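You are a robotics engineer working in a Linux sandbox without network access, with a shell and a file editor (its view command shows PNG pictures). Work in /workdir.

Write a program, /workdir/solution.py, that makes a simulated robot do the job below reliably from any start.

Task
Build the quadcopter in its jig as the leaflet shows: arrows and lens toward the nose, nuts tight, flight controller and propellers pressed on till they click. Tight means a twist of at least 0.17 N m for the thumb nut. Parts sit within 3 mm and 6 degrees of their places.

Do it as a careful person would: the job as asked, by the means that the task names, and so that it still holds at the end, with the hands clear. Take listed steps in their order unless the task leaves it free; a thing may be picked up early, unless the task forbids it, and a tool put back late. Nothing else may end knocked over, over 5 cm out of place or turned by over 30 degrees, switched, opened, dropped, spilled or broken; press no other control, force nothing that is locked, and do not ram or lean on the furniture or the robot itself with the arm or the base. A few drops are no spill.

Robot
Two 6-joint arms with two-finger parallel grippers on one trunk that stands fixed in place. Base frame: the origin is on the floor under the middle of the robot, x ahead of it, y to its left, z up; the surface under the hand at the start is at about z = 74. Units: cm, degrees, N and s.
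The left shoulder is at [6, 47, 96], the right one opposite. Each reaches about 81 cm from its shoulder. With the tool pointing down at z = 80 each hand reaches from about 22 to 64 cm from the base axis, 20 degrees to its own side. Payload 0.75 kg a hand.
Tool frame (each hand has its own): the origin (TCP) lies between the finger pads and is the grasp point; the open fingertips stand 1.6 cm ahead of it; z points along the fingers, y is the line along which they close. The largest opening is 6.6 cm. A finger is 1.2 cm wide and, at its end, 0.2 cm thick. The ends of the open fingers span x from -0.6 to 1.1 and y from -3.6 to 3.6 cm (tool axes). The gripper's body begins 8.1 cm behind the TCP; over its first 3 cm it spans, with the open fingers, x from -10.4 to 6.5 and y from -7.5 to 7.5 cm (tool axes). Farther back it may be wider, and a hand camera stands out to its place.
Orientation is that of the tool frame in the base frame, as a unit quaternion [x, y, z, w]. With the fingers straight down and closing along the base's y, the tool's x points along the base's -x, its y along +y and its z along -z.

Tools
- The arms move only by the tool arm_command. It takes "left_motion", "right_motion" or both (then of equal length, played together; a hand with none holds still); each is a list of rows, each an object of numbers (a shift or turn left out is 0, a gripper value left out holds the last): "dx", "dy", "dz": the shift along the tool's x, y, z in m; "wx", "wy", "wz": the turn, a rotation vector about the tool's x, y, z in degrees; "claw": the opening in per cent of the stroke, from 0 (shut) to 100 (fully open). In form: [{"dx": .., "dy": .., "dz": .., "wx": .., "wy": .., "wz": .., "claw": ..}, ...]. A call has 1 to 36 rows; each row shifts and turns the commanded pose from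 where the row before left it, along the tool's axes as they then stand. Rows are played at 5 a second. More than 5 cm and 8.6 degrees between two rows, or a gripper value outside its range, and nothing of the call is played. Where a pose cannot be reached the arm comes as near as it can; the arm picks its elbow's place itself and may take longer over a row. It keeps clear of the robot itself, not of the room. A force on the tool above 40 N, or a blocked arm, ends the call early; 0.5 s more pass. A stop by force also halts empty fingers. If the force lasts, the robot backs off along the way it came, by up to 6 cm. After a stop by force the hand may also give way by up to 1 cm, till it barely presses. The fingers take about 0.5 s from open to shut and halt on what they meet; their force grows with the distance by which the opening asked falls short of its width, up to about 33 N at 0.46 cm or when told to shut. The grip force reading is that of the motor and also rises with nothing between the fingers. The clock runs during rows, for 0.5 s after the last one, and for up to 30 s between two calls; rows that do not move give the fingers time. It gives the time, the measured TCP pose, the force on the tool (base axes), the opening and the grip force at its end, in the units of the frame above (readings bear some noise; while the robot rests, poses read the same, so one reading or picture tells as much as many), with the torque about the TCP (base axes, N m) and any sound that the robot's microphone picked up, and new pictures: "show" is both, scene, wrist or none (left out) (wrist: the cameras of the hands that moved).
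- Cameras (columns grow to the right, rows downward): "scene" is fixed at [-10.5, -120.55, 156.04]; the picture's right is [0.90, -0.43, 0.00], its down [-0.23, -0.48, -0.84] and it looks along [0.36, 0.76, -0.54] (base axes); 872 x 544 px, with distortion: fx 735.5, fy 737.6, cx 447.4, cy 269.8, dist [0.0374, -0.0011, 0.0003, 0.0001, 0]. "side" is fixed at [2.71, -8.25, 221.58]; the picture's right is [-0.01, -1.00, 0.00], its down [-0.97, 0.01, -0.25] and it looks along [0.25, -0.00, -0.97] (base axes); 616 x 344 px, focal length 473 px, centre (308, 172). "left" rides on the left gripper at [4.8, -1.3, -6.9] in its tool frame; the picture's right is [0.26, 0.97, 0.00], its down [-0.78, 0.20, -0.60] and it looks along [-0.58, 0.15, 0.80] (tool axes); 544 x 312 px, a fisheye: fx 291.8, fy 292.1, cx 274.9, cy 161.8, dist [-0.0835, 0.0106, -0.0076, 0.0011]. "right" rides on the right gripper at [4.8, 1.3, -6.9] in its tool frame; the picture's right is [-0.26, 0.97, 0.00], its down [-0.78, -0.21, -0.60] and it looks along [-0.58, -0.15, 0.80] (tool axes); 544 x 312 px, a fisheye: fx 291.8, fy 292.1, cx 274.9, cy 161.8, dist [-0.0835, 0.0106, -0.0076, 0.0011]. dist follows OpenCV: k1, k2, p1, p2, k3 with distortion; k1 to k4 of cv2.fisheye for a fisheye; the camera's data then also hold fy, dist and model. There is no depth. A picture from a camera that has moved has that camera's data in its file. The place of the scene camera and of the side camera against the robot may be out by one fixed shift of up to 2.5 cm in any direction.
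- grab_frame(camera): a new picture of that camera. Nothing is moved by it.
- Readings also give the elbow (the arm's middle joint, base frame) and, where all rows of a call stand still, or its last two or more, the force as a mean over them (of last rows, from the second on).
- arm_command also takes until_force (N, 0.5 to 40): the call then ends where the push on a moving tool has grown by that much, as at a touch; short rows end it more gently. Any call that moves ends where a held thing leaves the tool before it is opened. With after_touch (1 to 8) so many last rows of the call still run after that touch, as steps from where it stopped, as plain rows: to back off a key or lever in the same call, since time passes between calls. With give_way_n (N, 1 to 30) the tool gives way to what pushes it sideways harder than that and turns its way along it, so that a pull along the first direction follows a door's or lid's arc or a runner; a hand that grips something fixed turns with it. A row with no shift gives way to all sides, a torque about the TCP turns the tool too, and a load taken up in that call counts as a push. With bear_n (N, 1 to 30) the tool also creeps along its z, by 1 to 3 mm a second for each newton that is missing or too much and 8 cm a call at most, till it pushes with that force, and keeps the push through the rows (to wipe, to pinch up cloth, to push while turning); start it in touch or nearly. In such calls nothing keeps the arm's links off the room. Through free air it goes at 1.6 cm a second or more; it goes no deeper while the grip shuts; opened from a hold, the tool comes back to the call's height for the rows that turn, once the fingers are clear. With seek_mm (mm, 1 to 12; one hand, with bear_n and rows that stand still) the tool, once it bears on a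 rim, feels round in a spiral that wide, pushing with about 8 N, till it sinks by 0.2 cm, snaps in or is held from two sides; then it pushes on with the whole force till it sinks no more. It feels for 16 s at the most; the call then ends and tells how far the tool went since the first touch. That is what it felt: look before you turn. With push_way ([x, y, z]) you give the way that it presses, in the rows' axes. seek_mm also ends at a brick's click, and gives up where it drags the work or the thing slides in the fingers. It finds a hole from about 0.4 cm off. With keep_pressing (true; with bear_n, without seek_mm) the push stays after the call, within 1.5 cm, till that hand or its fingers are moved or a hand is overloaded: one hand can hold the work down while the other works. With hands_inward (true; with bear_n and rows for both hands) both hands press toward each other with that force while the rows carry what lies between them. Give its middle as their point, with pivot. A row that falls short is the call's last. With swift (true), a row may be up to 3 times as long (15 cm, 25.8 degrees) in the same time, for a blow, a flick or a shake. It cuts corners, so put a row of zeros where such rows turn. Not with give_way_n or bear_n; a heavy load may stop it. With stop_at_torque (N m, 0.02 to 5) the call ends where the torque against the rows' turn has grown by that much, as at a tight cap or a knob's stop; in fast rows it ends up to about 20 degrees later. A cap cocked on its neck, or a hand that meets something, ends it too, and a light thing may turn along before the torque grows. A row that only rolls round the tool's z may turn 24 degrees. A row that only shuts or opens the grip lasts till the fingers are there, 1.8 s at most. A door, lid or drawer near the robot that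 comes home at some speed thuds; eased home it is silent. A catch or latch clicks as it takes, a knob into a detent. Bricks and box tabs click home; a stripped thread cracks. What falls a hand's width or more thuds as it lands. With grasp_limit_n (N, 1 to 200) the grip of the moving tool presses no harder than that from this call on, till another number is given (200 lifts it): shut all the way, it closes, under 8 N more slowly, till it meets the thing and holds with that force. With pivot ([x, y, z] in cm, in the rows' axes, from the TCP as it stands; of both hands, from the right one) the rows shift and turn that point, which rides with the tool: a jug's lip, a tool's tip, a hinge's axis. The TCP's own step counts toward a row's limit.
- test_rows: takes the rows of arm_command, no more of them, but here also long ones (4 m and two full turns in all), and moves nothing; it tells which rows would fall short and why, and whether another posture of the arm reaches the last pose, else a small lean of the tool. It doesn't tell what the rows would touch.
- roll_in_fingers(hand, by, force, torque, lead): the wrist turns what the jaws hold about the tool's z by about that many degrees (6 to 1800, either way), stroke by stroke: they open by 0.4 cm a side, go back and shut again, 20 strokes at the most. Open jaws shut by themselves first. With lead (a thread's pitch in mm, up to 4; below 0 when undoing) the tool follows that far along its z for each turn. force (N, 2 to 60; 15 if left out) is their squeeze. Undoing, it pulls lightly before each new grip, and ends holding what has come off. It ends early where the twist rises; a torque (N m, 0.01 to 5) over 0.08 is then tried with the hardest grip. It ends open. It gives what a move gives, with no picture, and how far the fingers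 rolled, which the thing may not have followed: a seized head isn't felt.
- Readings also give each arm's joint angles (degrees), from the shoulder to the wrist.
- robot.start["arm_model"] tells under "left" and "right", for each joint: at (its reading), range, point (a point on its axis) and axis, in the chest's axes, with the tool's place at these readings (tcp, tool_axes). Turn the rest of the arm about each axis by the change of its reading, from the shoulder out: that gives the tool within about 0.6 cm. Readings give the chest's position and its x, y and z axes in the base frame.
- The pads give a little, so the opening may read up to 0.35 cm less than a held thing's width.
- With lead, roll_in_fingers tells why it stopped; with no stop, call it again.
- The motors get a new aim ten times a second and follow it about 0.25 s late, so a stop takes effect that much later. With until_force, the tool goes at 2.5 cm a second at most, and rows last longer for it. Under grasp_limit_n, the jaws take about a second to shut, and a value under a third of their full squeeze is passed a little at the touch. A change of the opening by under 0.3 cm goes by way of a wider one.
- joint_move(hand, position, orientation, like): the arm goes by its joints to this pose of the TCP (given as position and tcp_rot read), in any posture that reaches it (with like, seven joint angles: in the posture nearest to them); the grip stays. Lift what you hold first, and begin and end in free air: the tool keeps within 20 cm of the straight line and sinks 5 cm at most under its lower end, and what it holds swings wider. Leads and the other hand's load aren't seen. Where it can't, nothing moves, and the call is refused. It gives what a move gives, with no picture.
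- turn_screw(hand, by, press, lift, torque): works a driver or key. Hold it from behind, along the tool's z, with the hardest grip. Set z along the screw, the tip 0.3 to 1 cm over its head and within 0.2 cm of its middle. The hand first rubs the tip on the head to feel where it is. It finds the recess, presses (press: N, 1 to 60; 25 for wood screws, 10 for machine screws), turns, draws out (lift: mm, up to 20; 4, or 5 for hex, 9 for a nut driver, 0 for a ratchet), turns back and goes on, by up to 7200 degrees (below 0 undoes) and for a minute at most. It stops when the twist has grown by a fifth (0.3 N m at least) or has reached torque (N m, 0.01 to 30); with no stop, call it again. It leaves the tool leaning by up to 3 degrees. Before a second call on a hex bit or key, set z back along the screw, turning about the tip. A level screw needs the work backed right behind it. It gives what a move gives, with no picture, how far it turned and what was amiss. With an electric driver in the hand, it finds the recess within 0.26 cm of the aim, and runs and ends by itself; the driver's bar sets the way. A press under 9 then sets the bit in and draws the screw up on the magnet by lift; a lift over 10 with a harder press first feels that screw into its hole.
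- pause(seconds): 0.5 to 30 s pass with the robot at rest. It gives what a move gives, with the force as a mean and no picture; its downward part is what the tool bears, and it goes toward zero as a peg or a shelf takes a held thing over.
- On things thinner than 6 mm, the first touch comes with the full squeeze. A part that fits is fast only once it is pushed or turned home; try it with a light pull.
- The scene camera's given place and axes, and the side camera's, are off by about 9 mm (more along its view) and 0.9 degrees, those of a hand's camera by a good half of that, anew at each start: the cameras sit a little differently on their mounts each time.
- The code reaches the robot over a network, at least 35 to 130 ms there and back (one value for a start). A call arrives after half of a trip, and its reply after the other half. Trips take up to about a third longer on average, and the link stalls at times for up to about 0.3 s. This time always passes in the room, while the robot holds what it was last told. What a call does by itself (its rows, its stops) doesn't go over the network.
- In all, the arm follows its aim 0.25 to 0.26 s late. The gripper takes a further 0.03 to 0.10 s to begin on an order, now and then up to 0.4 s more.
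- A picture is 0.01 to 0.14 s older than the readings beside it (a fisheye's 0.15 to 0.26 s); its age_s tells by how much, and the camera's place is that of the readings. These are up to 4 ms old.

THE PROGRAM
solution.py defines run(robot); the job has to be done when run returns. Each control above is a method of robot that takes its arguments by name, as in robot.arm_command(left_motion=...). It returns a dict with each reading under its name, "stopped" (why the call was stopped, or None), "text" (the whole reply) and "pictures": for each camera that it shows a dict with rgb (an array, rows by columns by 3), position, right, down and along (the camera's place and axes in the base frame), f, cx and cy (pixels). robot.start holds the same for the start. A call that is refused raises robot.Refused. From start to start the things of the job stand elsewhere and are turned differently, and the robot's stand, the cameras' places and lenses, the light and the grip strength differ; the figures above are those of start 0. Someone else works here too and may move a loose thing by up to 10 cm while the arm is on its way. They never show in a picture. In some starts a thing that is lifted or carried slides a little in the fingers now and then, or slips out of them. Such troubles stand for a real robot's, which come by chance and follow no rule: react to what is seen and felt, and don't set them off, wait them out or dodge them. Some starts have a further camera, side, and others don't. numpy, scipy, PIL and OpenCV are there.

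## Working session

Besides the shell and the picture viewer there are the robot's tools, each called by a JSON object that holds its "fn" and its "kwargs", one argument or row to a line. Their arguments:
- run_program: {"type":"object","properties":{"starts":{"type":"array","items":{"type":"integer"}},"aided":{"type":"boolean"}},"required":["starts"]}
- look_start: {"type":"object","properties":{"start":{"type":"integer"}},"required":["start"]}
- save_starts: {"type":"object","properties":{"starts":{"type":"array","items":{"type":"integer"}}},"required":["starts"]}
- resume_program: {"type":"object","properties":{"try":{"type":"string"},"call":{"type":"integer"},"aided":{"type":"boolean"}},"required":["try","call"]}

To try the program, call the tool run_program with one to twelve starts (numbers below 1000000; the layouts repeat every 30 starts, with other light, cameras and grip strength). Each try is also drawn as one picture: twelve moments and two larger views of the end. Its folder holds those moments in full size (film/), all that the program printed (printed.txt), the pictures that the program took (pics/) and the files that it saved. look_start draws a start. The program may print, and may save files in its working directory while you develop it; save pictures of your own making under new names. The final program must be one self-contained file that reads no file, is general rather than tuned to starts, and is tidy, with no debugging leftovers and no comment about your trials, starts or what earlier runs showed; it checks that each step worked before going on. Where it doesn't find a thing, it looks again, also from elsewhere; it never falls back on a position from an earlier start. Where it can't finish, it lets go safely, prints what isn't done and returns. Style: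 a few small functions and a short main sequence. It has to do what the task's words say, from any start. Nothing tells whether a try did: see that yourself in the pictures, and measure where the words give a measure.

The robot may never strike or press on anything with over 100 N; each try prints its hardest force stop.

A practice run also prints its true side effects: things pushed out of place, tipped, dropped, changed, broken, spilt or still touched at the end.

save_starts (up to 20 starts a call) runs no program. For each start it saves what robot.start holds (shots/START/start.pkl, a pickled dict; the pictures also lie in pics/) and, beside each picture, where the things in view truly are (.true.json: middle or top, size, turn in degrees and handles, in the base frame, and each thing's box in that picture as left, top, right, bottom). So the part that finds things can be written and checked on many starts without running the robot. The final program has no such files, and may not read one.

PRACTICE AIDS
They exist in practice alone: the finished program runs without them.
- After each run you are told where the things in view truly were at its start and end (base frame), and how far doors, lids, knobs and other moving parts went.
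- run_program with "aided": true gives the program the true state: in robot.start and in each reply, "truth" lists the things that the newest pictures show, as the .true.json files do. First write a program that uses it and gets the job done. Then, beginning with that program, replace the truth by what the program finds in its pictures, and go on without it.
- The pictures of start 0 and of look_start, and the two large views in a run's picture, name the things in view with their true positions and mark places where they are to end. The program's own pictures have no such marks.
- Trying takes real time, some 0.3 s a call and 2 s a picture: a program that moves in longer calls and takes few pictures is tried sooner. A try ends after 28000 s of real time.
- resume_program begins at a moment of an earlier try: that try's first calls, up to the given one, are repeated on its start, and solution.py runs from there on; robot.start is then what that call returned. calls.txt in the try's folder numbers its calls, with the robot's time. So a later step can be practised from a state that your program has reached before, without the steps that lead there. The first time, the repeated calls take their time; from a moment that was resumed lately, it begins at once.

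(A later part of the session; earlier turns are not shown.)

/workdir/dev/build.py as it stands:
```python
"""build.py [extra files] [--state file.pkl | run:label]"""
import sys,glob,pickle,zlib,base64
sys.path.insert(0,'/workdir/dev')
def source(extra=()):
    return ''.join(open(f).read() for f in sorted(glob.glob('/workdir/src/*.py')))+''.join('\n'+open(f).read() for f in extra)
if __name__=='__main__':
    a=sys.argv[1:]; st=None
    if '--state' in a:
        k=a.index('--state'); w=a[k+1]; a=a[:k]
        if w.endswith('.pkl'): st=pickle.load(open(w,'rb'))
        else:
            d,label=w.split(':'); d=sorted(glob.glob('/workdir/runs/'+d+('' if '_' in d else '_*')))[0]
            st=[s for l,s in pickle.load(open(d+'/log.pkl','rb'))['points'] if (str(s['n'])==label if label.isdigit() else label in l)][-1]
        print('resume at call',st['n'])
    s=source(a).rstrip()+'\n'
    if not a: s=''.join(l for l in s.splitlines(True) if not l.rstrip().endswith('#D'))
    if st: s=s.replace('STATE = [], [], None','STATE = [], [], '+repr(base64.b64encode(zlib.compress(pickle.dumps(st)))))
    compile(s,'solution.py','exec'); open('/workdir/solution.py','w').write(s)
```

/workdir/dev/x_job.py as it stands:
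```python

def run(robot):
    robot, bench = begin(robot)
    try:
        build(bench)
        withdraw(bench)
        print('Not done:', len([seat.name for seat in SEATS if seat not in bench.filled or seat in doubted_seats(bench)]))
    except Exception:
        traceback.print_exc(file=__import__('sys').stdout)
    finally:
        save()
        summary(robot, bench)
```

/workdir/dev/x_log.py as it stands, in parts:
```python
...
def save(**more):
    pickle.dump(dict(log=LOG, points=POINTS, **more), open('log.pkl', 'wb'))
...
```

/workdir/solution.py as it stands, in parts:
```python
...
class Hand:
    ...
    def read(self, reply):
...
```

```bash
cd /workdir; cat src/j_moves.py
```

```text
# ---------------------------------------------------------------- picking up and setting down

PADS, HELD_DOUBT = pose((PAD_MIDDLE, 0, 1.1)), np.array([0.12, 0.05, 0.12, 1.0, 2.5, 1.0])


def distance(A, B, model):
    """The most that any point of a model moves between two poses."""
    corners = model.ends[:, 0]
    return norm(move(A, corners) - move(B, corners), axis=1).max()


def swung(held, degrees):
    """A load's pose to the tool after it has turned between the pads."""
    return PADS @ pose(R=rot('y', degrees)) @ inv(PADS) @ held


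def see_load(bench, hand, view, fresh=False):
    """Finds how a fresh load lies in the fingers, or whether one has slid since; gives how far it has."""
    thing, tool, before = hand.load, view.T @ inv(hand.camera), hand.held

    def guess(scale, reach, handicap, swing=0):
        pads, T = tool @ swung(PADS, swing), tool @ swung(before, swing)
        fit = Fit(view, [(thing.model, T)], pads, scale * HELD_DOUBT, bench.bodies(thing), reach, 2.0)
        return fit.score, fit.score - handicap, inv(tool) @ fit.T @ inv(pads) @ T

    guesses = [guess(0.01, 2, 0.2 * fresh), guess(1, 12, 0.1)]
    if max(score for score, _, _ in guesses) < 0.55:
        guesses.append(guess(4, 36, 0.25))
    if max(score for score, _, _ in guesses) < 0.4 and thing.kind == 'arm':
        guesses += [guess(4, 36, 0.2, swing) for swing in range(-90, 91, 15) if (tool @ swung(before, swing))[2, 0] < 0]
    _, merit, held = max(guesses, key=lambda item: item[1])
    print('    load', [round(g[0], 2) for g in guesses], 0, to_vector(inv(PADS) @ held @ inv(before) @ PADS).round(2))  #D
    hand.held = held if merit > 0.2 else before
    thing.T, slide = tool @ hand.held, distance(before, hand.held, thing.model)
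    if slide > 2.5:
        raise Mishap(f'the {thing.name} has swung in the fingers')
    return slide


def see_thing(bench, hand, thing, reach):
    before = thing.T  #D
    score = observe(thing, hand.look(), bench.bodies(thing), reach)
    print('    see', thing.name, round(score, 2), to_vector(inv(before) @ thing.T).round(2))  #D
    return score


def grasp(bench, thing, grip):
    """Takes hold of a thing, looking at it on the way in."""
    hand, planned = grip.hand, thing.T
    above = (hand.reach(lifted(backed(planned @ grip.tool, back), up)) for back, up in ((6, 0), (4, 0), (2, 2), (0, 3)))
    bench.go(hand, next((q for q in above if q is not None), None), OPEN)
    thing.reset_doubt()
    if see_thing(bench, hand, thing, 24) < 0.35:
        raise Lost(thing, 'is not where it was')
    room = finger_room(thing.T @ grip.tool, grip.width, bench.bodies(thing))
    if not room or hand.reach(thing.T @ grip.tool) is None:
        raise Mishap(f'the {thing.name} needs another grip')
    hand.line(lifted(thing.T @ grip.tool, 2.0), opening=grip.width + 2 * max(room - 0.15, 0.25))
    if see_thing(bench, hand, thing, 10) < 0.35:
        raise Lost(thing, 'is not under the fingers')
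    hand.close_in(thing.T @ grip.tool)
    if see_thing(bench, hand, thing, 8) < 0.25:
        raise Lost(thing, 'is not between the fingers')
    held = inv(hand.T) @ thing.T
    hand.fingers(0)
    print('    opening', hand.opening, 'held', to_vector(grip.tool @ held).round(2))  #D
    if abs(hand.opening - grip.width + 0.1) > 0.35:
        hand.fingers(grip.width + 2 * room)
        raise Lost(thing, 'was missed')
    hand.grip, hand.held = grip, pose((0, inv(grip.tool)[1, 3] - held[1, 3], 0)) @ held


def pick(bench, thing, grip):
    grasp(bench, thing, grip)
    grip.hand.load, thing.source = thing, thing.T
    draw_up(bench, grip.hand)
    see_load(bench, grip.hand, grip.hand.look(), fresh=True)


def load_pose(hand):
    return hand.T @ hand.held


def covered(model, T, bodies):
    """Whether some bodies are in the way of a thing that is lifted from this pose."""
    points = move(T, surface(model, 0.7))
    return clearance(np.concatenate([points + (0, 0, up) for up in np.arange(0.7, 7, 0.3)]), bodies, 1, 0) < 0.3


def draw_up(bench, hand):
    """Lifts the load: clear of the posts, or first sideways out from under what has been built."""
    model, T, built = hand.load.model, load_pose(hand), [thing.body for thing in bench.filled.values()]
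    x, y, z = move(inv(bench.jig.T), T[:3, 3])
    if z < DECK and covered(model, T, built):
        points = np.r_[move(T, surface(model, 0.7)), move(hand.T, gripper_points(hand.opening))] + (0, 0, 0.4)
        shifts = (rot('z', angle) @ (way, 0, 0) for way in (1.5, 3, 5, 8) for angle in range(0, 360, 20))
        for shift in (shift for shift in shifts if not covered(model, pose(shift) @ T, built)):
            if all(clearance(points + share * shift, bench.bodies(hand.load), 1) > 0.1 for share in (0.25, 0.5, 0.75, 1)):
                hand.step(lifted(hand.T, 0.4))
                hand.line(pose(shift) @ hand.T)
                break
    hand.line(lifted(hand.T, max(2.5, (POST_TOP + 1 - z) * (max(abs(x), abs(y)) < 4))))


def lower(hand, goal, height):
    """Steps the load down to a height over a pose; gives how far off that it ends."""
    hand.step(lifted(goal, height) @ inv(hand.held), steady=True)
    miss = (load_pose(hand) - lifted(goal, height))[:3, 3]
    print('    lower %.2f' % height, (10 * miss).round(1), hand.reply[f'{hand.side}_contact_force'])  #D
    return miss


def descend(hand, goal, depths):
    """Lowers the load to ever greater depths under a pose for as long as it follows; gives the depth reached."""
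    for depth in depths:
        lag = lower(hand, goal, -depth)[2]
        if lag > (0.26 if depth < 1 else 0.6):
            break
    return depth - lag


def carry(bench, hand, goal, height):
    """Brings the load to a height over its goal, and looks how it lies in the fingers then."""
    for _ in range(3):
        bench.go(hand, hand.reach(lifted(goal, height) @ inv(hand.held)))
        view = hand.look()
        if see_load(bench, hand, view) < 0.5:
            break
    return view


def open_up(bench, hand, thing):
    """Opens the fingers round a thing as far as there is room. What has clicked is kept pressed, as a pull would undo it."""
    if thing.mounted:
        hand.step(lifted(hand.T, -0.35), steady=True)
    else:
        hand.relax()
    hand.fingers(hand.opening + 2 * np.clip(finger_room(hand.T, hand.opening, bench.bodies(thing)) - 0.25, 0.3, 0.75))
    hand.step(lifted(hand.T, 1.8), steady=True)


def let_go(bench, hand, thing):
    if hand.load:
        thing.T, hand.load = load_pose(hand), None
    thing.reset_doubt()
    open_up(bench, hand, thing)
    hand.line(lifted(hand.T, 1.7))


def level_load(bench, hand, spot):
    """Stands the low end of a load that has swung in the fingers on its spot, and goes down round that till it lies level."""
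    level, tool, model = inv(hand.grip.tool), spot @ hand.grip.tool, hand.load.model
    swing, path = to_vector(hand.held @ hand.grip.tool)[4], []
    if abs(swing) < 12:
        return
    for degrees in np.linspace(swing, 0, 12):
        hanging, lying = (move(T, model.ends[:, 0]) for T in (tool @ swung(level, degrees), spot))
        end = model.ends[:, 0, 0].argmax()
        path.append(pose((*(lying - hanging)[end, :2], lying[:, 2].min() - hanging[:, 2].min())) @ tool)
    bench.go(hand, hand.reach(lifted(path[0], 2)))
    for T in path:
        hand.line(lifted(T, -0.3))
        print('    level', (10 * (hand.T - T)[:3, 3]).round(1), hand.reply[f'{hand.side}_contact_force'], hand.opening)  #D
    hand.held = level
    draw_up(bench, hand)


def set_down(bench, hand, spot):
    thing = hand.load
    carry(bench, hand, spot, 2.5)
    hand.step(lifted(spot, 1.0) @ inv(hand.held))
    descend(hand, spot, (-0.2, 0.15, 0.4, 0.65))
    let_go(bench, hand, thing)
    if see_thing(bench, hand, thing, 12) < 0.35:
        raise Lost(thing, 'is not where it was put')


# ---------------------------------------------------------------- mounting a part

PLAY = dict(board=(0.08, 0.08, 0.04, 0.3, 0.3, 1), arm=(0.12, 0.12, 0.08, 0.5, 0.4, 2))
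PITCH, THREAD, NUT_WIDTH = 0.07, 0.42, HOLDS['nut'][0].width
FREE_TWIST, STIFF_TWIST, LEAST_TWIST = 0.08, 0.12, 0.17


def see_jig(bench, view):
    """How a picture shows the jig to be shifted from its known place."""
    built = [thing for thing in bench.things if thing.mounted and thing.kind not in ('arm', 'propeller')]
    fit = Fit(view, [thing.body for thing in built], bench.jig.T, (0.15, 0.15, 0.1, 0.2, 0.2, 0.3), bench.bodies(*built), 8)
    print('    jig', round(fit.score, 2), fit.count, to_vector(inv(bench.jig.T) @ fit.T).round(2))  #D
    return fit.T @ inv(bench.jig.T) if fit.score > 0.35 else np.eye(4)


def see_carrier(bench, view, carrier, shift):
    """How a picture shows a mounted part to be shifted: as the jig is, and within its play."""
    T = shift @ carrier.T
    fit = Fit(view, [(carrier.model, T)], T, PLAY[carrier.kind], bench.bodies(carrier), 14, 2.0)
    print('    carrier', round(fit.score, 2), fit.count, to_vector(inv(T) @ fit.T).round(2))  #D
    return fit.T @ inv(carrier.T) if fit.score > 0.35 else shift


def see_goal(bench, view, seat, goal):
    """A goal as this picture shows it."""
    shift = see_jig(bench, view)
    carriers = [thing for thing in bench.filled.values() if thing.kind == seat.carrier]
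    if carriers:
        shift = see_carrier(bench, view, min(carriers, key=lambda thing: norm((thing.T - goal)[:2, 3])), shift)
    return shift @ goal


def line_up(bench, hand, seat, goal, drifts):
    """Rehearses the way down just above the guide and notes the hand's drift; gives the guide's mouth as seen."""
    mouth = lifted(see_goal(bench, carry(bench, hand, goal, seat.entry + 1.4), seat, goal), seat.entry)
    for _ in range(2):
        aim = pose(-np.mean(drifts, 0)) @ mouth
        hand.step(lifted(aim, 1.4) @ inv(hand.held))
        drifts.append(lower(hand, aim, 0.7 if seat.name == 'nut' else 0.35))
        view = hand.look()
        see_load(bench, hand, view)
        if drifts[-1][2] > 1:
            raise Mishap(f'something is in the way of the {seat.name}')
        mouth = lifted(see_goal(bench, view, seat, goal), seat.entry)
    return mouth


def feel_mouth(hand, mouth, drift):
    """Touches the guide beside its middle. A picture errs most along its line of sight, so the mouth is moved that way."""
    aim = pose(0.5 * unit(hand.T[:3, 1] * (1, 1, 0)) - drift) @ mouth
    hand.step(lifted(aim, 0.85) @ inv(hand.held))
    depth = descend(hand, aim, (0.35, 0.6, 0.85)) + drift[2]
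    sight = (load_pose(hand) - hand.T @ hand.camera)[:3, 3]
    print('   mouth lies deeper by', round(depth, 2))  #D
    return pose(-depth * np.r_[np.clip(0.7 * sight[:2] / sight[2], -0.8, 0.8), 1]) @ mouth if abs(depth) < 0.3 else mouth


def insert(bench, hand, seat, goal):
    """Gets the load onto its guide by light touches round the mouth, and down it; gives the pose that it has reached."""
    depths = [0.37] + [depth for depth in (0.7, 1.5, 2.5, 3.5) if depth < seat.travel - 0.1] + [seat.travel + 0.3]
    enough = max(0.12, min(0.7 * seat.travel, seat.travel - 0.15) if seat.carrier else seat.travel - 0.3)
    drifts, hand.clicked = [np.zeros(3)], False
    for attempt in range(32):
        if attempt % 8 == 0:
            mouth = feel_mouth(hand, line_up(bench, hand, seat, goal, drifts), np.mean(drifts, 0))
        offset = rot('z', 137.5 * attempt) @ (0.032 * attempt ** 0.5, 0, 0) - np.mean(drifts, 0) * (1, 1, 0)
        aim = pose(offset) @ mouth @ flat(0, 0, 0, 0.15 * attempt ** 0.5 * np.sin(attempt))
        hand.step(lifted(aim, 0.85) @ inv(hand.held))
        depth = descend(hand, aim, depths)
        print('   attempt', attempt, 'offset', (10 * (aim - mouth)[:2, 3]).round(1), 'depth', round(depth, 2))  #D
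        if hand.clicked or depth > enough:
            return lifted(aim, -seat.travel)
    raise Mishap(f'the {seat.name} does not go on')


def press_home(hand, goal, depths):
    """Presses the load ever harder toward a pose till it clicks."""
    for depth in depths:
        if not hand.clicked:
            lower(hand, goal, -depth)


def click_on(bench, hand, seat, goal):
    hand.clicked = False
    try:
        press_home(hand, insert(bench, hand, seat, goal), (0.6, 0.9, 1.2, 1.6, 2.0))
    except Mishap:
        if not hand.clicked:
            raise
    if not hand.clicked:
        raise Mishap(f'the {seat.name} does not click')


def longest_arc(bench, hand, nut, seated, tool):
    """The longest run of yaws through which a hand can turn a nut clockwise, with the tool at this pose to it."""
    yaws, points = np.arange(360, -360, -5), gripper_points(NUT_WIDTH + 0.7)
    tools = np.array([seated @ flat(0, 0, 0, yaw) @ tool for yaw in yaws])
    free = np.minimum(hand.margins(tools), hand.margins(lifted(tools, 2.5))).min(-1) > 3
    for k in np.flatnonzero(free[:72]):
        free[k::72] = clearance(move(tools[k], points), bench.bodies(nut), 0.3) > 0.1
    yaws = max(np.split(yaws, np.flatnonzero(~(free[1:] & free[:-1])) + 1), key=len)
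    return yaws[len(yaws) // 16::3][:19] if len(yaws) > 1 else np.zeros(1)


def turn(hand, axis, tool, yaws):
    """Turns what the fingers hold through some yaws, following its thread; gives the twist at the end."""
    hand.follow(backward(hand.side, np.array([axis @ flat(0, 0, PITCH * yaw / 360, yaw) @ tool for yaw in yaws])), swift=True)
    way = hand.T[:3, 2]
    return np.dot(hand.reply[f'{hand.side}_wrist_torque'], way) / way[2]


def start_nut(bench, hand, seat, goal):
    """Puts a nut on its post and turns it till its thread has caught."""
    yaws = longest_arc(bench, hand, hand.load, goal, inv(hand.held))
    goal = goal @ flat(0, 0, 0, yaws[0])
    insert(bench, hand, seat, goal)
    nut, axis = hand.load, lifted(flat(*load_pose(hand)[:3, 3], yaw_of(goal)), -0.2)
    nut.T, hand.load = lifted(goal, THREAD), None
    turn(hand, axis, inv(hand.held), yaws - yaws[0])
    let_go(bench, hand, nut)


def take_nut(bench, hand, nut, seated, tool):
    """Grips a nut on its post with the tool at this pose to its seat; gives the nut's pose."""
    bench.go(hand, hand.reach(lifted(seated @ tool, 2.3)), NUT_WIDTH + 1)
    nut.T, nut.doubt = flat(*nut.T[:3, 3], yaw_of(seated)), np.diag(np.square([0.1, 0.1, 0.05, 0.1, 0.1, 0.01]))
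    if see_thing(bench, hand, nut, 14) < 0.3:
        raise Lost(nut, 'has come off its post')
    axis = flat(*nut.T[:2, 3], max(nut.T[2, 3], seated[2, 3]), yaw_of(seated))
    hand.close_in(axis @ tool, 0.2)
    hand.fingers(0)
    return axis


def rises_of(twists):
    """How far each twist lies above those of the nut's free run, which are the wrist's own friction."""
    return twists - np.median(list(itertools.takewhile(lambda twist: twist < FREE_TWIST + 0.1, twists)))


def wrench(hand, axis, tool, yaws, twists):
    """Makes one stroke on a nut, or part of one if it comes to a stop, and notes the twists; tells whether it is tight."""
    slips = 0
    for piece in np.array_split(yaws[1:], (len(yaws) + 1) // 3):
        twists.append(turn(hand, lifted(axis, -0.1 - PITCH * yaws[0] / 360), tool, piece))
        second, highest = np.sort(rises_of(twists)[-6:])[-2:]
        if highest > LEAST_TWIST + 0.01 and second > LEAST_TWIST - 0.03:
            return True
        slips += slips > 0 or rises_of(twists)[-1] > STIFF_TWIST
        if slips > 2 or hand.opening < NUT_WIDTH - 0.3:
            break
    return False


def tighten(bench, nut, seated):
    """Screws a nut down stroke by stroke till it is tight; gives the hand that did it."""
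    ways = [(hand, tool, longest_arc(bench, hand, nut, seated, tool))
            for hand in bench.hands for tool in (HOLDS['nut'][0].tool(0, tilt, 0, 0) for tilt in TILTS if abs(tilt) < 40)]
    hand, tool, yaws = max(ways, key=lambda way: np.log(len(way[2])) - tilt_of(way[1]) / 35)
    if len(yaws) < 3:
        raise Mishap('a nut is out of reach')
    twists, stroke = [FREE_TWIST] * 4, yaws[0] - yaws[-1]
    print('   strokes', hand.side, round(tilt_of(tool)), stroke)  #D
    for _ in range(8 * 360 // stroke + 8):
        n = len(twists)  #D
        tight = wrench(hand, take_nut(bench, hand, nut, seated, flat(0, 0, 0, yaws[0]) @ tool), tool, yaws, twists)
        print('    stroke z %.2f' % (nut.T[2, 3] - seated[2, 3]), np.round(twists[n:], 2), hand.opening)  #D
        open_up(bench, hand, nut)
        if tight:
            return hand
        if (rises_of(twists) > STIFF_TWIST).sum() > 11:
            print(f'A nut turns no further, but the fingers slip on it at {rises_of(twists).max():.2f} N m.')
            return hand
        nut.T = lifted(nut.T, max(-PITCH * stroke / 360, seated[2, 3] - nut.T[2, 3]))
    raise Lost(nut, 'does not come tight')


def centre_arm(bench, arm, grip):
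    """Takes a mounted arm by its motor and turns it back to the middle of its play, if it is seen to be off that."""
    hand, wide = grip.hand, grip.width + 1.2
    bench.go(hand, hand.reach(lifted(arm.T @ grip.tool, 3)), wide)
    for _ in range(4):
        view = hand.look()
        shift = see_jig(bench, view)
        wanted, seen = shift @ arm.T, see_carrier(bench, view, arm, shift) @ arm.T
        print('   motor is off by', move(inv(wanted) @ seen, (MOTOR, 0, 2))[1].round(2))  #D
        if abs(move(inv(wanted) @ seen, (MOTOR, 0, 2))[1]) < 0.14:
            return
        hand.close_in(seen @ grip.tool)
        hand.fingers(0)
        hand.step(wanted @ grip.tool)
        print('    moved', (10 * (hand.T - wanted @ grip.tool)[:3, 3]).round(1))  #D
        hand.relax()
        hand.fingers(wide)
        hand.step(lifted(wanted @ grip.tool, 3))


def check_seat(bench, hand, thing, seat, goal):
    """Makes sure by a picture that a part sits in its place."""
    view = hand.look()
    thing.T = seen = see_goal(bench, view, seat, goal)
    thing.doubt = np.diag(np.square([0.15, 0.15, 0.15, 1.5, 1.5, 3]))
    score = observe(thing, view, bench.bodies(thing))
    off = to_vector(inv(seen) @ thing.T)
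    print('   check', thing.name, round(score, 2), off.round(2))  #D
    if score < 0.3 or norm(off[:3]) > 0.45 or norm(off[3:5]) > 6:
        raise Lost(thing, 'does not sit in its place')
    note_done(bench, thing, seat, goal)
    bench.setbacks = 0


def note_done(bench, thing, seat, goal):
    thing.T, thing.mounted, bench.filled[seat] = goal, True, thing


def screw_down(bench, nut, seat, goal):
    check_seat(bench, tighten(bench, nut, goal), nut, seat, goal)


def mount(bench, hand, seat, goal):
    """Fits the load to its seat."""
    thing = hand.load
    checkpoint(bench, 'picked ' + thing.name)  #D
    if thing.kind == 'nut':
        start_nut(bench, hand, seat, goal)
        return screw_down(bench, thing, seat, goal)
    if seat.carrier:
        click_on(bench, hand, seat, goal)
        hand.load = None
        note_done(bench, thing, seat, goal)
    else:
        insert(bench, hand, seat, goal)
    let_go(bench, hand, thing)
    check_seat(bench, hand, thing, seat, goal)
```

```bash
cd /workdir; cut -c1-170 runs/031_start123/calls.txt | sed -n 120,164p; cat runs/031_start123/trace.txt | cut -c1-400; ls runs/031_start123/pics | grep png | tail -20
```

```text
120 189.5 s arm_command
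121 192.1 s arm_command
122 192.9 s joint_move
123 193.7 s arm_command
124 197.2 s arm_command
125 198.0 s joint_move
126 198.8 s arm_command
127 202.6 s arm_command
128 203.4 s joint_move
129 204.2 s arm_command
130 206.6 s arm_command
131 207.4 s joint_move
132 208.1 s arm_command
133 210.4 s arm_command
134 211.2 s joint_move
135 211.9 s arm_command
136 215.1 s arm_command
137 215.8 s joint_move
138 216.6 s arm_command
139 219.5 s arm_command
140 220.3 s joint_move
141 221.1 s arm_command
142 251.6 s arm_command
143 252.4 s joint_move
144 253.2 s arm_command
145 254.8 s arm_command
146 255.6 s arm_command
147 256.5 s joint_move
148 257.3 s joint_move
149 258.1 s arm_command
150 259.3 s arm_command
151 260.5 s arm_command
152 261.3 s arm_command
153 263.5 s arm_command
154 264.3 s joint_move
155 265.1 s arm_command
156 266.0 s joint_move
157 266.8 s joint_move
158 267.6 s joint_move
159 268.4 s joint_move
160 269.2 s joint_move
161 270.4 s arm_command
162 271.2 s joint_move
163 272.2 s arm_command
164 273.0 s arm_command
   found [('leaflet', 0.74, [73.4, 8.6, 87.2], 0), ('rack', 0.54, [49.4, -25.4, 74.2], 0), ('rail', 0.36, [39.3, 24.9, 74.6], 0)] missing []
   found [('top plate', 0.66, [34.8, -27.8, 74.7], 1), ('flight controller', 0.61, [49.9, -12.3, 74.6], 0), ('white propeller', 0.6, [43.9, 16.7, 75.0], 0), ('white propeller', 0.58, [48.8, -44.8, 74.9], 1), ('orange propeller', 0.57, [60.8, -30.2, 74.8], 1), ('orange propeller', 0.53, [57.5, 26.0, 75.1], 1), ('power board', 0.49, [25.0, -8.8, 74.6], 1), ('silver arm', 0.49, [31.9, 10.3, 76.1], 3)
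[141] t=221 ready 0
  relay white propeller [43.9 16.7] 3.2 left 0 [ 34.  20.  74.   0.   0. 180.]
    see white propeller 0.92 [-0.11  0.01  0.01 -0.51  0.04 -0.03]
    see white propeller 0.86 [ 0.01 -0.03 -0.06 -0.21  0.09  0.02]
    miss [0.5 0.7 0.2]
    see white propeller 0.85 [-0.01 -0.01  0.   -0.09 -0.03 -0.01]
    opening 1.5 held [-0.01  0.09  0.02  0.12 -0.01 -0.1 ]
    load [0.55, 0.67] 0 [ 0.01  0.01 -0.04  0.03 -0.36  0.2 ]
    load [0.7, 0.76] 0 [ 0. -0.  0. -0.  0.  0.]
    lower 0.20 [0.7 0.6 0.2] [0.8, 0.2, 2.1]
    lower -0.15 [0.6 0.6 1.7] [-2.3, 3.6, 6.9]
    lower -0.40 [0.7 0.5 4.2] [-3.7, 3.5, 10.5]
    see white propeller 0.88 [ 0.   -0.01  0.01 -0.29  0.54  0.09]
123_right.png
127_right.png
131_right.png
134_right.png
140_left.png
143_left.png
147_left.png
150_left.png
154_left.png
157_left.png
160_left.png
164_left.png
167_left.png
170_left.png
174_left.png
176_left.png
179_left.png
182_left.png
185_left.png
195_left.png
```

```bash
cd /workdir; ls runs/031_start123/film; python3 - <<'E'
from PIL import Image
import glob
fs=[f'runs/031_start123/pics/{n}_left.png' for n in (160,164,167,170,174,176,179,182,185)]
ims=[Image.open(f) for f in fs]
W,H=ims[0].size
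o=Image.new('RGB',(W*3,H*3))
for i,m in enumerate(ims): o.paste(m,((i%3)*W,(i//3)*H))
o.save('/tmp/a.png')
E
grep found runs/031_start123/trace.txt | tail -1 | cut -c400-
```

```text
00_0s.png
01_17s.png
02_40s.png
03_56s.png
04_72s.png
05_93s.png
06_104s.png
07_126s.png
08_149s.png
09_178s.png
10_210s.png
11_273s.png
), ('camera', 0.48, [45.4, -27.8, 75.4], 1), ('nut', 0.44, [35.2, -39.3, 74.7], 1), ('nut', 0.43, [43.5, -41.9, 74.7], 0), ('silver arm', 0.4, [48.5, 28.6, 76.6], 2), ('spacer', 0.39, [27.0, -23.4, 75.2], 1), ('nut', 0.38, [31.1, -19.5, 74.8], 1), ('nut', 0.36, [56.8, -19.8, 74.8], 1), ('spacer', 0.31, [55.5, -42.4, 75.2], 1), ('spacer', 0.29, [28.7, -0.3, 75.2], 1), ('orange arm', 0.29, [43.4, 44.4, 75.8], 7), ('orange arm', 0.25, [27.0, 29.7, 75.7], 7), ('spacer', 0.23, [48.4, -17.8, 75.8], 1)] missing []
```

View /tmp/a.png

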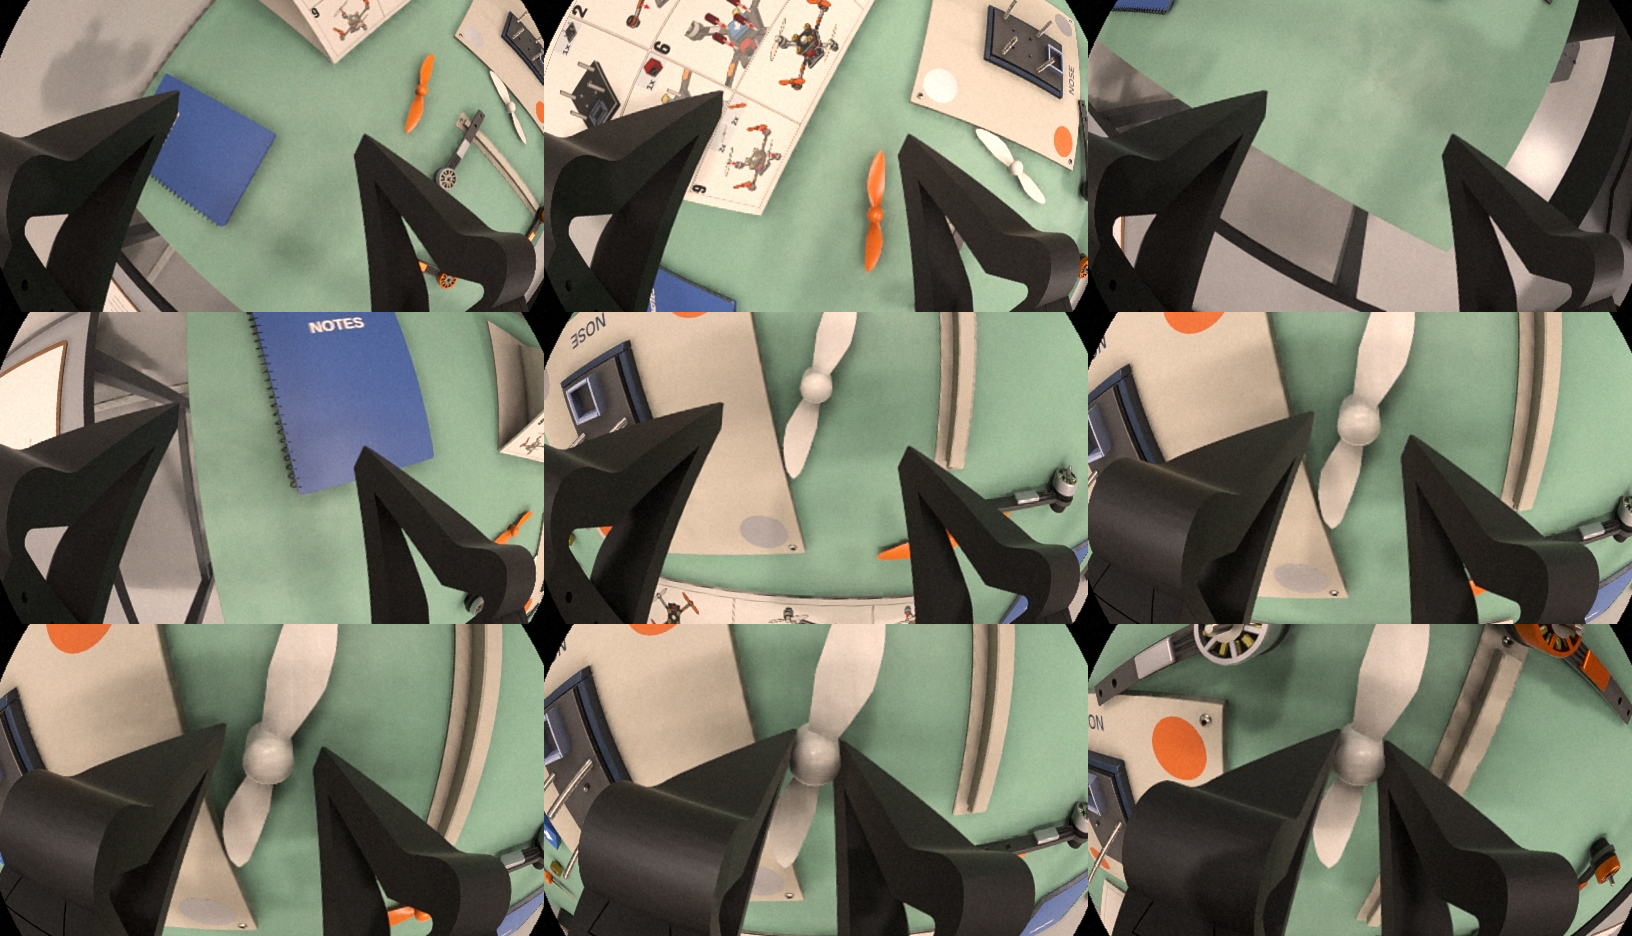

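```bash
cd /workdir; python3 dev/build.py dev/x_log.py dev/x_test.py dev/x_job.py && python3 -c "import ast;ast.parse(open('solution.py').read())"
```

```text
(no output)
```

{"fn": "run_program", "kwargs": {
  "starts": [123,128]
}}

```text
start 123: the program ran to its end; ended at 2033 s after 1289 calls; force stops 0; side effects: quad arm2 on the floor; picture: runs/032_start123/film.png
truly, at the start (base frame, cm): orange motor arm middle [43.5, 44.3, 75.8], turned -164.0 degrees; silver motor arm middle [31.9, 10.3, 76.2], turned 110.0 degrees; orange motor arm middle [27.2, 29.5, 75.8], turned -93.0 degrees; silver motor arm middle [48.5, 28.4, 76.3], turned 90.0 degrees; power board middle [24.9, -8.8, 74.8], turned 120.0 degrees; nose camera middle [45.3, -27.9, 75.4], turned -104.0 degrees; red spacer middle [55.5, -42.5, 75.3], turned 74.0 degrees; red spacer middle [26.9, -23.3, 75.3], turned 98.0 degrees; red spacer middle [28.6, -0.3, 75.3], turned -35.0 degrees; red spacer middle [48.2, -18.0, 75.8], turned -6.0 degrees; top plate middle [34.6, -27.8, 74.7], turned 55.0 degrees; orange propeller middle [57.7, 25.8, 74.9], turned 15.0 degrees; white propeller middle [48.8, -45.0, 74.9], turned 11.0 degrees; orange propeller middle [60.8, -30.2, 74.9], turned -48.0 degrees; white propeller middle [44.0, 16.5, 74.9], turned -112.0 degrees; flight controller middle [49.8, -12.4, 74.6], turned 128.0 degrees
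truly, at the end (base frame, cm): orange motor arm middle [40.5, 7.4, 77.1], turned 135.0 degrees; silver motor arm middle [51.4, 7.4, 77.1], turned 45.0 degrees; orange motor arm middle [32.0, 7.3, 1.1], turned 171.0 degrees; silver motor arm middle [40.5, -3.4, 77.1], turned -135.0 degrees; power board middle [24.9, -8.8, 74.8], turned 120.0 degrees; nose camera middle [45.3, -27.9, 75.4], turned -104.0 degrees; red spacer middle [55.5, -42.5, 75.3], turned 74.0 degrees; red spacer middle [26.9, -23.3, 75.3], turned 98.0 degrees; red spacer middle [28.6, -0.3, 75.3], turned -35.0 degrees; red spacer middle [48.2, -18.0, 75.8], turned -6.0 degrees; top plate middle [34.6, -27.8, 74.7], turned 55.0 degrees; orange propeller middle [57.7, 25.8, 74.9], turned 15.0 degrees; white propeller middle [48.8, -45.0, 74.9], turned 11.0 degrees; orange propeller middle [60.8, -30.2, 74.9], turned -48.0 degrees; white propeller middle [34.2, 19.9, 74.9], turned 89.0 degrees; flight controller middle [49.8, -12.4, 74.6], turned 128.0 degrees
[177] a orange arm slipped out; [178] stopped (left hand): the held thing left the tool; the commanded pose is now the measured one; [210] a orange arm slipped out; [273] a orange arm slipped out; [531] a silver arm slipped out; [757] no orange arm is to be seen; [908] no orange arm is to be seen; [956] no orange arm is to be seen; [1214] no orange arm is to be seen; [1289] Not done: 17 | filled 3 cpu 502 rss 353

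start 128: the program ran to its end; ended at 3516 s after 2416 calls; force stops 0; side effects: none; picture: runs/032_start128/film.png
truly, at the start (base frame, cm): orange motor arm middle [43.0, 47.0, 75.8], turned -64.0 degrees; silver motor arm middle [33.0, 46.2, 75.8], turned -111.0 degrees; orange motor arm middle [56.6, 47.8, 75.8], turned -71.0 degrees; silver motor arm middle [26.8, 28.1, 75.8], turned -88.0 degrees; power board middle [35.5, -10.4, 74.8], turned 54.0 degrees; nose camera middle [40.2, -29.4, 75.4], turned 49.0 degrees; red spacer middle [32.2, -23.1, 75.3], turned 32.0 degrees; red spacer middle [32.7, -19.1, 75.3], turned -37.0 degrees; red spacer middle [64.8, -17.3, 75.3], turned -54.0 degrees; red spacer middle [64.1, -7.4, 75.3], turned -166.0 degrees; top plate middle [37.2, -41.4, 74.7], turned 178.0 degrees; orange propeller middle [50.4, 22.1, 74.9], turned 66.0 degrees; white propeller middle [53.7, -22.2, 74.9], turned 16.0 degrees; orange propeller middle [71.6, -25.7, 74.9], turned 12.0 degrees; white propeller middle [54.7, 34.6, 74.9], turned 83.0 degrees; flight controller middle [26.8, 13.4, 74.6], turned -106.0 degrees
truly, at the end (base frame, cm): orange motor arm middle [51.4, 1.6, 77.1], turned -45.0 degrees; silver motor arm middle [51.4, 12.4, 77.1], turned 45.0 degrees; orange motor arm middle [40.6, 12.4, 77.1], turned 135.0 degrees; silver motor arm middle [40.6, 1.6, 77.1], turned -135.0 degrees; power board middle [46.9, 7.0, 77.4], turned -91.0 degrees; nose camera middle [40.3, 7.0, 77.5], turned -90.0 degrees; red spacer middle [38.3, -9.0, 74.6], turned -5.0 degrees; red spacer middle [43.3, 4.4, 78.1], turned -112.0 degrees; red spacer middle [48.5, 4.3, 78.1], turned 19.0 degrees; red spacer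 middle [48.6, 9.6, 78.1], turned -122.0 degrees; top plate middle [58.5, 26.2, 74.7], turned 90.0 degrees; orange propeller middle [28.4, -3.8, 74.9], turned 2.0 degrees; white propeller middle [53.7, -22.2, 74.9], turned 16.0 degrees; orange propeller middle [71.6, -25.7, 74.9], turned 12.0 degrees; white propeller middle [54.7, 34.6, 74.9], turned 83.0 degrees; flight controller middle [46.0, 7.0, 78.4], turned -91.0 degrees
[175] a silver arm slipped out; [235] a orange arm slipped out; [295] a orange arm slipped out; [531] a camera slipped out; [649] a spacer slipped out; [769] no way was found to bring a spacer to its place; [772] no way was found to bring a spacer to its place; [772] no way was found to bring a spacer to its place; [772] no way was found to bring a spacer to its place; [778] no way was found to bring a spacer to its place; [778] no way was found to bring a spacer to its place; [778] no way was found to bring a spacer to its place; [778] no way was found to bring a spacer to its place; [2416] Not done: 10 | filled 10 cpu 863 rss 352
```

```bash
cd /workdir; cut -c1-260 runs/032_start123/trace.txt | sed -n 3,175p
```

```text
[144] t=225 ready 0
  relay white propeller [43.9 16.6] 3.3 left 0 [34. 20. 74.  0.  0.  0.]
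    see white propeller 0.88 [-0.11 -0.    0.02 -0.44  0.23  0.02]
    see white propeller 0.87 [ 0.01 -0.   -0.06  0.04 -0.06  0.05]
    miss [ 0.1 -0.1  0.1]
    see white propeller 0.83 [-0.04 -0.02 -0.   -0.25 -0.04 -0.01]
    opening 1.5 held [-0.03 -0.    0.03 -0.26 -0.01 -0.06]
    load [0.66, 0.71] 0 [-0.   -0.   -0.01  0.01 -0.34  0.1 ]
    load [0.79, 0.8] 0 [ 0. -0.  0.  0.  0. -0.]
    lower 0.20 [0.7 0.4 0.2] [1.1, 0.4, 2.0]
    lower -0.15 [0.6 0.8 1.3] [-2.1, 3.6, 9.0]
    lower -0.40 [ 1.1 -0.1  3.9] [-1.9, 2.2, 13.3]
    see white propeller 0.8 [ 0.02  0.01  0.03  0.12  0.09 -0.06]
[167] t=276 ready 0
  mount orange arm [47.  45.5] 0.9 left 0 [ -2.6   2.6   2.1   0.    0.  135. ]
    see orange arm 0.89 [ 0.06  0.05  0.   -0.13 -0.57 -0.01]
    see orange arm 0.87 [ 0.01 -0.01 -0.02 -1.22 -0.47 -0.18]
    miss [ 0.1  0.1 -0.1]
    see orange arm 0.76 [-0.04 -0.02 -0.04 -1.36  0.01 -0.05]
    opening 1.33 held [-0.04 -0.02  0.03 -1.24  0.13  0.11]
Trying again: a orange arm slipped out
[177] t=290 MISHAP a orange arm slipped out
  STOPPED 178 joint_move stopped (left hand): the held thing left the tool; the commanded pose is now the measured one
Trying again: stopped (left hand): the held thing left the tool; the commanded pose is now the measured one
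[178] t=291 MISHAP stopped (left hand): the held thing left the tool; the commanded pose is now the measured one
   found [('orange arm', 0.53, [43.6, 44.6, 75.9], 6)] missing []
[196] t=309 ready 0
  mount orange arm [47.3 45.5] 3.5 left 7 [ -2.6   2.6   2.1   0.    0.  135. ]
    see orange arm 0.87 [ 0.03  0.02  0.01 -1.14 -0.03 -0.2 ]
    see orange arm 0.84 [ 0.01 -0.03  0.02 -2.39 -0.3   0.06]
    miss [ 0.8 -0.1  0.2]
    see orange arm 0.81 [-0.01  0.01  0.04 -1.35 -0.37 -0.14]
    opening 1.35 held [ 0.02 -0.03  0.08 -1.4  -0.39 -0.02]
    load [0.8, 0.85] 0 [ 0.03  0.   -0.04 -0.22  0.43  0.16]
    HEARD thud
Trying again: a orange arm slipped out
[210] t=330 MISHAP a orange arm slipped out
   found [('orange arm', 0.44, [44.4, 44.7, 75.8], 6)] missing []
[225] t=347 ready 0
  mount orange arm [48.1 45.6] 1.5 left 0 [ -2.6   2.6   2.1   0.    0.  135. ]
    see orange arm 0.89 [ 0.19 -0.02  0.19 -1.16 -1.16 -0.12]
    see orange arm 0.84 [-0.04 -0.   -0.04 -0.91 -0.33 -0.24]
    miss [-0.2  0.3  0.1]
    see orange arm 0.82 [-0.01 -0.01 -0.01 -0.8  -0.51  0.01]
    opening 1.33 held [-0.01  0.02 -0.01 -0.85 -0.61  0.22]
    load [0.83, 0.84] 0 [ 0.03  0.   -0.05 -0.07  0.39 -0.02]
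[236] t=362 picked orange arm
    load [0.71, 0.73] 0 [ 0. -0.  0.  0. -0. -0.]
    jig 0.85 884 [ 0.    0.03  0.03  0.4  -0.23  0.11]
    lower 0.35 [-0.5  0.1 -0.2] [0.6, -0.1, 0.7]
    load [0.74, 0.74] 0 [-0. -0. -0. -0. -0. -0.]
    jig 0.82 891 [-0.01  0.01  0.01  0.39 -0.23  0.13]
    lower 0.35 [0.3 0.3 0. ] [0.4, -0.6, 1.5]
    load [0.71, 0.74] 0 [ 0. -0.  0. -0. -0. -0.]
    jig 0.83 884 [-0.03  0.07 -0.06  0.44 -0.16  0.2 ]
    lower -0.35 [ 1.3 -0.8  4.1] [3.5, -1.9, 11.5]
   mouth lies deeper by -0.06
    lower -0.37 [ 0.3 -0.4 -0.1] [1.4, -0.3, 1.1]
    lower -0.70 [-0.8  0.8 -1.3] [-4.8, 5.8, 1.9]
    lower -1.50 [-0.3 -0.1  0.1] [1.0, -1.2, 1.1]
    lower -2.50 [-0.3  0.3 -0.5] [-0.8, -0.3, 1.3]
    lower -3.50 [0.2 0.  0.1] [-0.4, 0.7, 2.0]
    lower -4.60 [ 0.7 -0.1  3.6] [-0.8, 0.1, 7.6]
   attempt 0 offset [ 0.1 -0.1] depth 4.24
    jig 0.8 975 [ 0.02 -0.01  0.04  0.42 -0.36  0.21]
   check orange arm 0.67 [ 0.01 -0.02 -0.03 -0.11  0.04  0.49]
[259] t=384 ready 1
  mount orange arm [27.2 33.4] 4.0 left 19 [  2.6  -2.6   2.1   0.    0.  -45. ]
    see orange arm 0.68 [ 0.03  0.1   0.09 -0.27  0.17  0.15]
    see orange arm 0.66 [ 0.05 -0.01 -0.1  -0.04 -0.35  0.  ]
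    miss [0.1 0.7 0.2]
    see orange arm 0.71 [ 0.    0.01  0.01 -0.3  -0.1  -0.07]
    opening 1.34 held [ 0.13  0.02  0.1  -0.29 -0.27 -0.09]
    load [0.64, 0.7] 0 [ 0.   -0.02  0.01 -0.19  0.04 -0.39]
    HEARD thud, thud, thud
    HEARD thud
Trying again: a orange arm slipped out
[273] t=403 MISHAP a orange arm slipped out
   found [] missing ['orange arm']
   found [('top plate', 0.69, [34.6, -27.7, 74.6], 0), ('white propeller', 0.67, [34.2, 20.0, 75.0], 1), ('white propeller', 0.65, [48.9, -44.8, 75.0], 0), ('flight controller', 0.6, [49.7, -12.5, 74.5], 0), ('orange propeller', 0.56, [57.5, 25.9, 75.1], 1), (
   found [('top plate', 0.73, [34.8, -27.7, 74.7], 1), ('white propeller', 0.63, [48.9, -44.8, 75.0], 0), ('white propeller', 0.63, [34.1, 19.9, 75.0], 1), ('flight controller', 0.62, [49.9, -12.3, 74.6], 1), ('orange propeller', 0.56, [57.5, 25.9, 75.1], 1), 
[454] t=664 ready 1
  mount silver arm [33.4  6.6] 8.1 right 24 [ 2.6  2.6  2.1  0.   0.  45. ]
    see silver arm 0.74 [ 0.25 -0.01  0.02  0.38  0.17 -0.11]
    see silver arm 0.76 [-0.    0.    0.09 -0.26  0.14 -0.17]
    miss [ 0.2 -0.6 -0.9]
    see silver arm 0.7 [-0.01  0.02 -0.01  0.04 -0.11  0.06]
    opening 1.34 held [ 0.04  0.06  0.04  0.07 -0.17  0.19]
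    load [0.64, 0.72] 0 [-0.01  0.02 -0.01 -0.03 -0.19 -0.28]
[467] t=712 picked silver arm
    load [0.68, 0.71] 0 [0. 0. 0. 0. 0. 0.]
    jig 0.91 453 [ 0.1   0.    0.02 -0.14 -0.07  0.02]
    lower 0.35 [-0.7 -0.1 -1.4] [1.4, 1.5, 2.8]
    load [0.65, 0.68] 0 [ 0. -0.  0.  0.  0.  0.]
    jig 0.89 460 [ 0.08 -0.    0.   -0.11 -0.04 -0.02]
    lower 0.35 [-0.6  0.7  2.7] [4.3, 5.4, -0.1]
    load [0.66, 0.69] 0 [0. 0. 0. 0. 0. 0.]
    jig 0.9 453 [ 0.11 -0.01  0.02 -0.14 -0.08  0.01]
    lower -0.35 [1.8 0.8 3.4] [5.9, 7.5, 7.4]
   mouth lies deeper by 0.05
    lower -0.37 [-0.9  0.3 -0.5] [3.4, 1.8, 2.2]
    lower -0.70 [-0.8  0.2 -2.1] [-8.6, -9.9, 0.9]
    lower -1.50 [0.3 1.2 4.3] [8.0, 10.3, -0.6]
    lower -2.50 [-0.8  1.   0.3] [0.2, 2.1, 1.3]
    lower -3.50 [-0.2  0.3 -0.1] [1.7, 2.2, 1.8]
    lower -4.60 [0.2 2.  3.7] [-0.5, 0.8, 1.9]
   attempt 0 offset [ 0.4 -0.2] depth 4.23
    jig 0.85 509 [ 0.13  0.03  0.01 -0.31 -0.07 -0.14]
   check silver arm 0.74 [ 0.04 -0.    0.01 -0.24  0.11  0.16]
[490] t=735 ready 2
  relay silver arm [48.5 24.6] 3.0 left 1 [28.   6.  74.3  5.3 -5.3 89.9]
    see silver arm 0.69 [-0.05  0.06  0.12  0.59  0.77  0.1 ]
    see silver arm 0.68 [ 0.07  0.02 -0.12  0.53 -0.44  0.07]
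    miss [ 0.5 -0.2  0.7]
    see silver arm 0.69 [-0.01 -0.   -0.    0.08 -0.12 -0.04]
    opening 1.34 held [ 0.02  0.06 -0.06  0.22 -0.1   0.02]
    load [0.48, 0.69] 0 [-0.07  0.   -0.    0.   -0.05 -0.62]
    load [0.51, 0.73] 0 [-0.    0.   -0.01 -0.03  2.17  0.08]
    lower 0.20 [-0.6  0.2 -0.5] [-2.8, 6.0, 1.7]
    lower -0.15 [ 0.5 -1.4  0.9] [1.0, -0.3, 2.9]
    lower -0.40 [ 0.5 -1.7  3.1] [-2.3, 7.9, 5.4]
    see silver arm 0.69 [-0.09 -0.02  0.1  -0.4   0.2  -0.19]
[515] t=774 ready 2
  mount silver arm [28.1  5.7] 2.1 right 7 [  -2.6   -2.6    2.1   -0.    -0.  -135. ]
    see silver arm 0.91 [ 0.17 -0.05  0.15  0.36 -1.76 -0.38]
    see silver arm 0.83 [-0.11  0.04 -0.16  3.24  0.7   0.11]
    miss [-0.3  0.3 -0. ]
    see silver arm 0.69 [-0.05  0.   -0.04  2.86  0.07  0.11]
    opening 1.33 held [-0.14  0.02  0.01  2.95  0.18  0.1 ]
    load [0.65, 0.84] 0 [-0.04 -0.01  0.    0.73 -0.38 -0.15]
Trying again: a silver arm slipped out
[531] t=803 MISHAP a silver arm slipped out
   found [('silver arm', 0.47, [28.1, 9.6, 75.5], 6)] missing ['orange arm']
   found [('top plate', 0.67, [34.5, -27.8, 74.6], 1), ('white propeller', 0.64, [34.1, 19.9, 74.9], 0), ('white propeller', 0.62, [48.8, -44.8, 74.9], 1), ('orange propeller', 0.62, [57.6, 25.9, 75.0], 0), ('flight controller', 0.61, [49.8, -12.2, 74.6], 1), 
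   found [('top plate', 0.7, [34.7, -27.7, 74.5], 0), ('white propeller', 0.65, [34.1, 20.0, 75.0], 0), ('white propeller', 0.64, [49.0, -44.8, 75.0], 0), ('flight controller', 0.59, [49.8, -12.3, 74.6], 1), ('camera', 0.58, [45.5, -27.8, 75.2], 1), ('orange p
[720] t=1100 ready 2
  mount silver arm [28.1  5.8] 4.5 right 7 [  -2.6   -2.6    2.1   -0.    -0.  -135. ]
    see silver arm 0.91 [ 0.18 -0.1   0.24  0.61 -1.34 -0.24]
    see silver arm 0.86 [-0.03  0.03 -0.06  3.1   0.26 -0.09]
    miss [-0.5 -0.5 -0.8]
    see silver arm 0.69 [-0.05  0.02 -0.04  0.63  0.36  0.08]
    opening 1.35 held [ 0.   -0.01  0.04  0.49  0.13  0.06]
    load [0.71, 0.79] 0 [-0.06  0.    0.06  0.24 -0.78 -0.28]
[733] t=1148 picked silver arm
    load [0.74, 0.74] 0 [-0.  0.  0. -0.  0. -0.]
    jig 0.76 779 [ 0.06  0.06  0.03 -0.23  0.1  -0.02]
    lower 0.35 [-0.8  0.8 -0.4] [-0.1, 1.7, 1.6]
    load [0.75, 0.74] 0 [ 0. -0. -0. -0.  0. -0.]
    jig 0.77 823 [ 0.06  0.07 -0.   -0.21  0.1  -0.04]
    lower 0.35 [ 0.1 -0.  -0.2] [0.6, 0.7, 1.8]
    load [0.75, 0.73] 0 [ 0. -0.  0. -0.  0. -0.]
    jig 0.77 805 [ 0.05  0.06  0.02 -0.21  0.12 -0.09]
    lower -0.35 [1.2 0.3 2.5] [2.0, 3.5, 7.1]
    lower -0.60 [1.3 0.4 5. ] [-6.3, -8.8, 5.5]
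   mouth lies deeper by 0.08
    lower -0.37 [0.3 0.3 0.2] [0.9, 1.4, 1.3]
    lower -0.70 [-0.2  0.2 -1.1] [-4.0, -4.3, 0.4]
    lower -1.50 [ 0.1  0.5 -0.4] [0.9, 2.0, 1.5]
    lower -2.50 [-0.6 -0.  -1.9] [-5.3, -6.0, 1.9]
    lower -3.50 [-0.2 -0.  -0.6] [0.6, 2.0, 1.7]
    lower -4.60 [-0.3  0.3  3.1] [-0.8, -1.3, 7.4]
   attempt 0 offset [ 0.3 -0.2] depth 4.29
    jig 0.75 934 [ 0.05  0.05  0.04 -0.14  0.01 -0.03]
   check silver arm 0.61 [-0.02  0.07  0.02  0.1   0.01 -0.12]
[757] t=1174 ready 3
Trying again: no orange arm is to be seen
[757] t=1174 MISHAP no orange arm is to be seen
   found [('top plate', 0.74, [34.6, -27.9, 74.6], 0), ('flight controller', 0.63, [49.9, -12.4, 74.5], 1), ('orange propeller', 0.62, [60.8, -30.1, 74.9], 0), ('white propeller', 0.61, [34.1, 19.8, 75.1], 2), ('white propeller', 0.61, [49.1, -44.8, 74.8], 1),
   found [('top plate', 0.75, [34.7, -27.6, 74.6], 0), ('flight controller', 0.66, [49.8, -12.5, 74.5], 1), ('white propeller', 0.63, [34.1, 20.0, 75.0], 1), ('orange propeller', 0.62, [60.8, -30.1, 74.9], 0), ('white propeller', 0.6, [49.2, -44.8, 75.0], 0), 
[929] t=1427 ready 3
Trying again: no orange arm is to be seen
[929] t=1427 MISHAP no orange arm is to be seen
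   found [('top plate', 0.73, [34.7, -27.8, 74.7], 1), ('flight controller', 0.67, [49.9, -12.5, 74.5], 1), ('white propeller', 0.64, [48.9, -44.8, 75.0], 1), ('white propeller', 0.64, [34.2, 19.9, 74.8], 1), ('orange propeller', 0.58, [60.8, -30.2, 74.9], 0),
```

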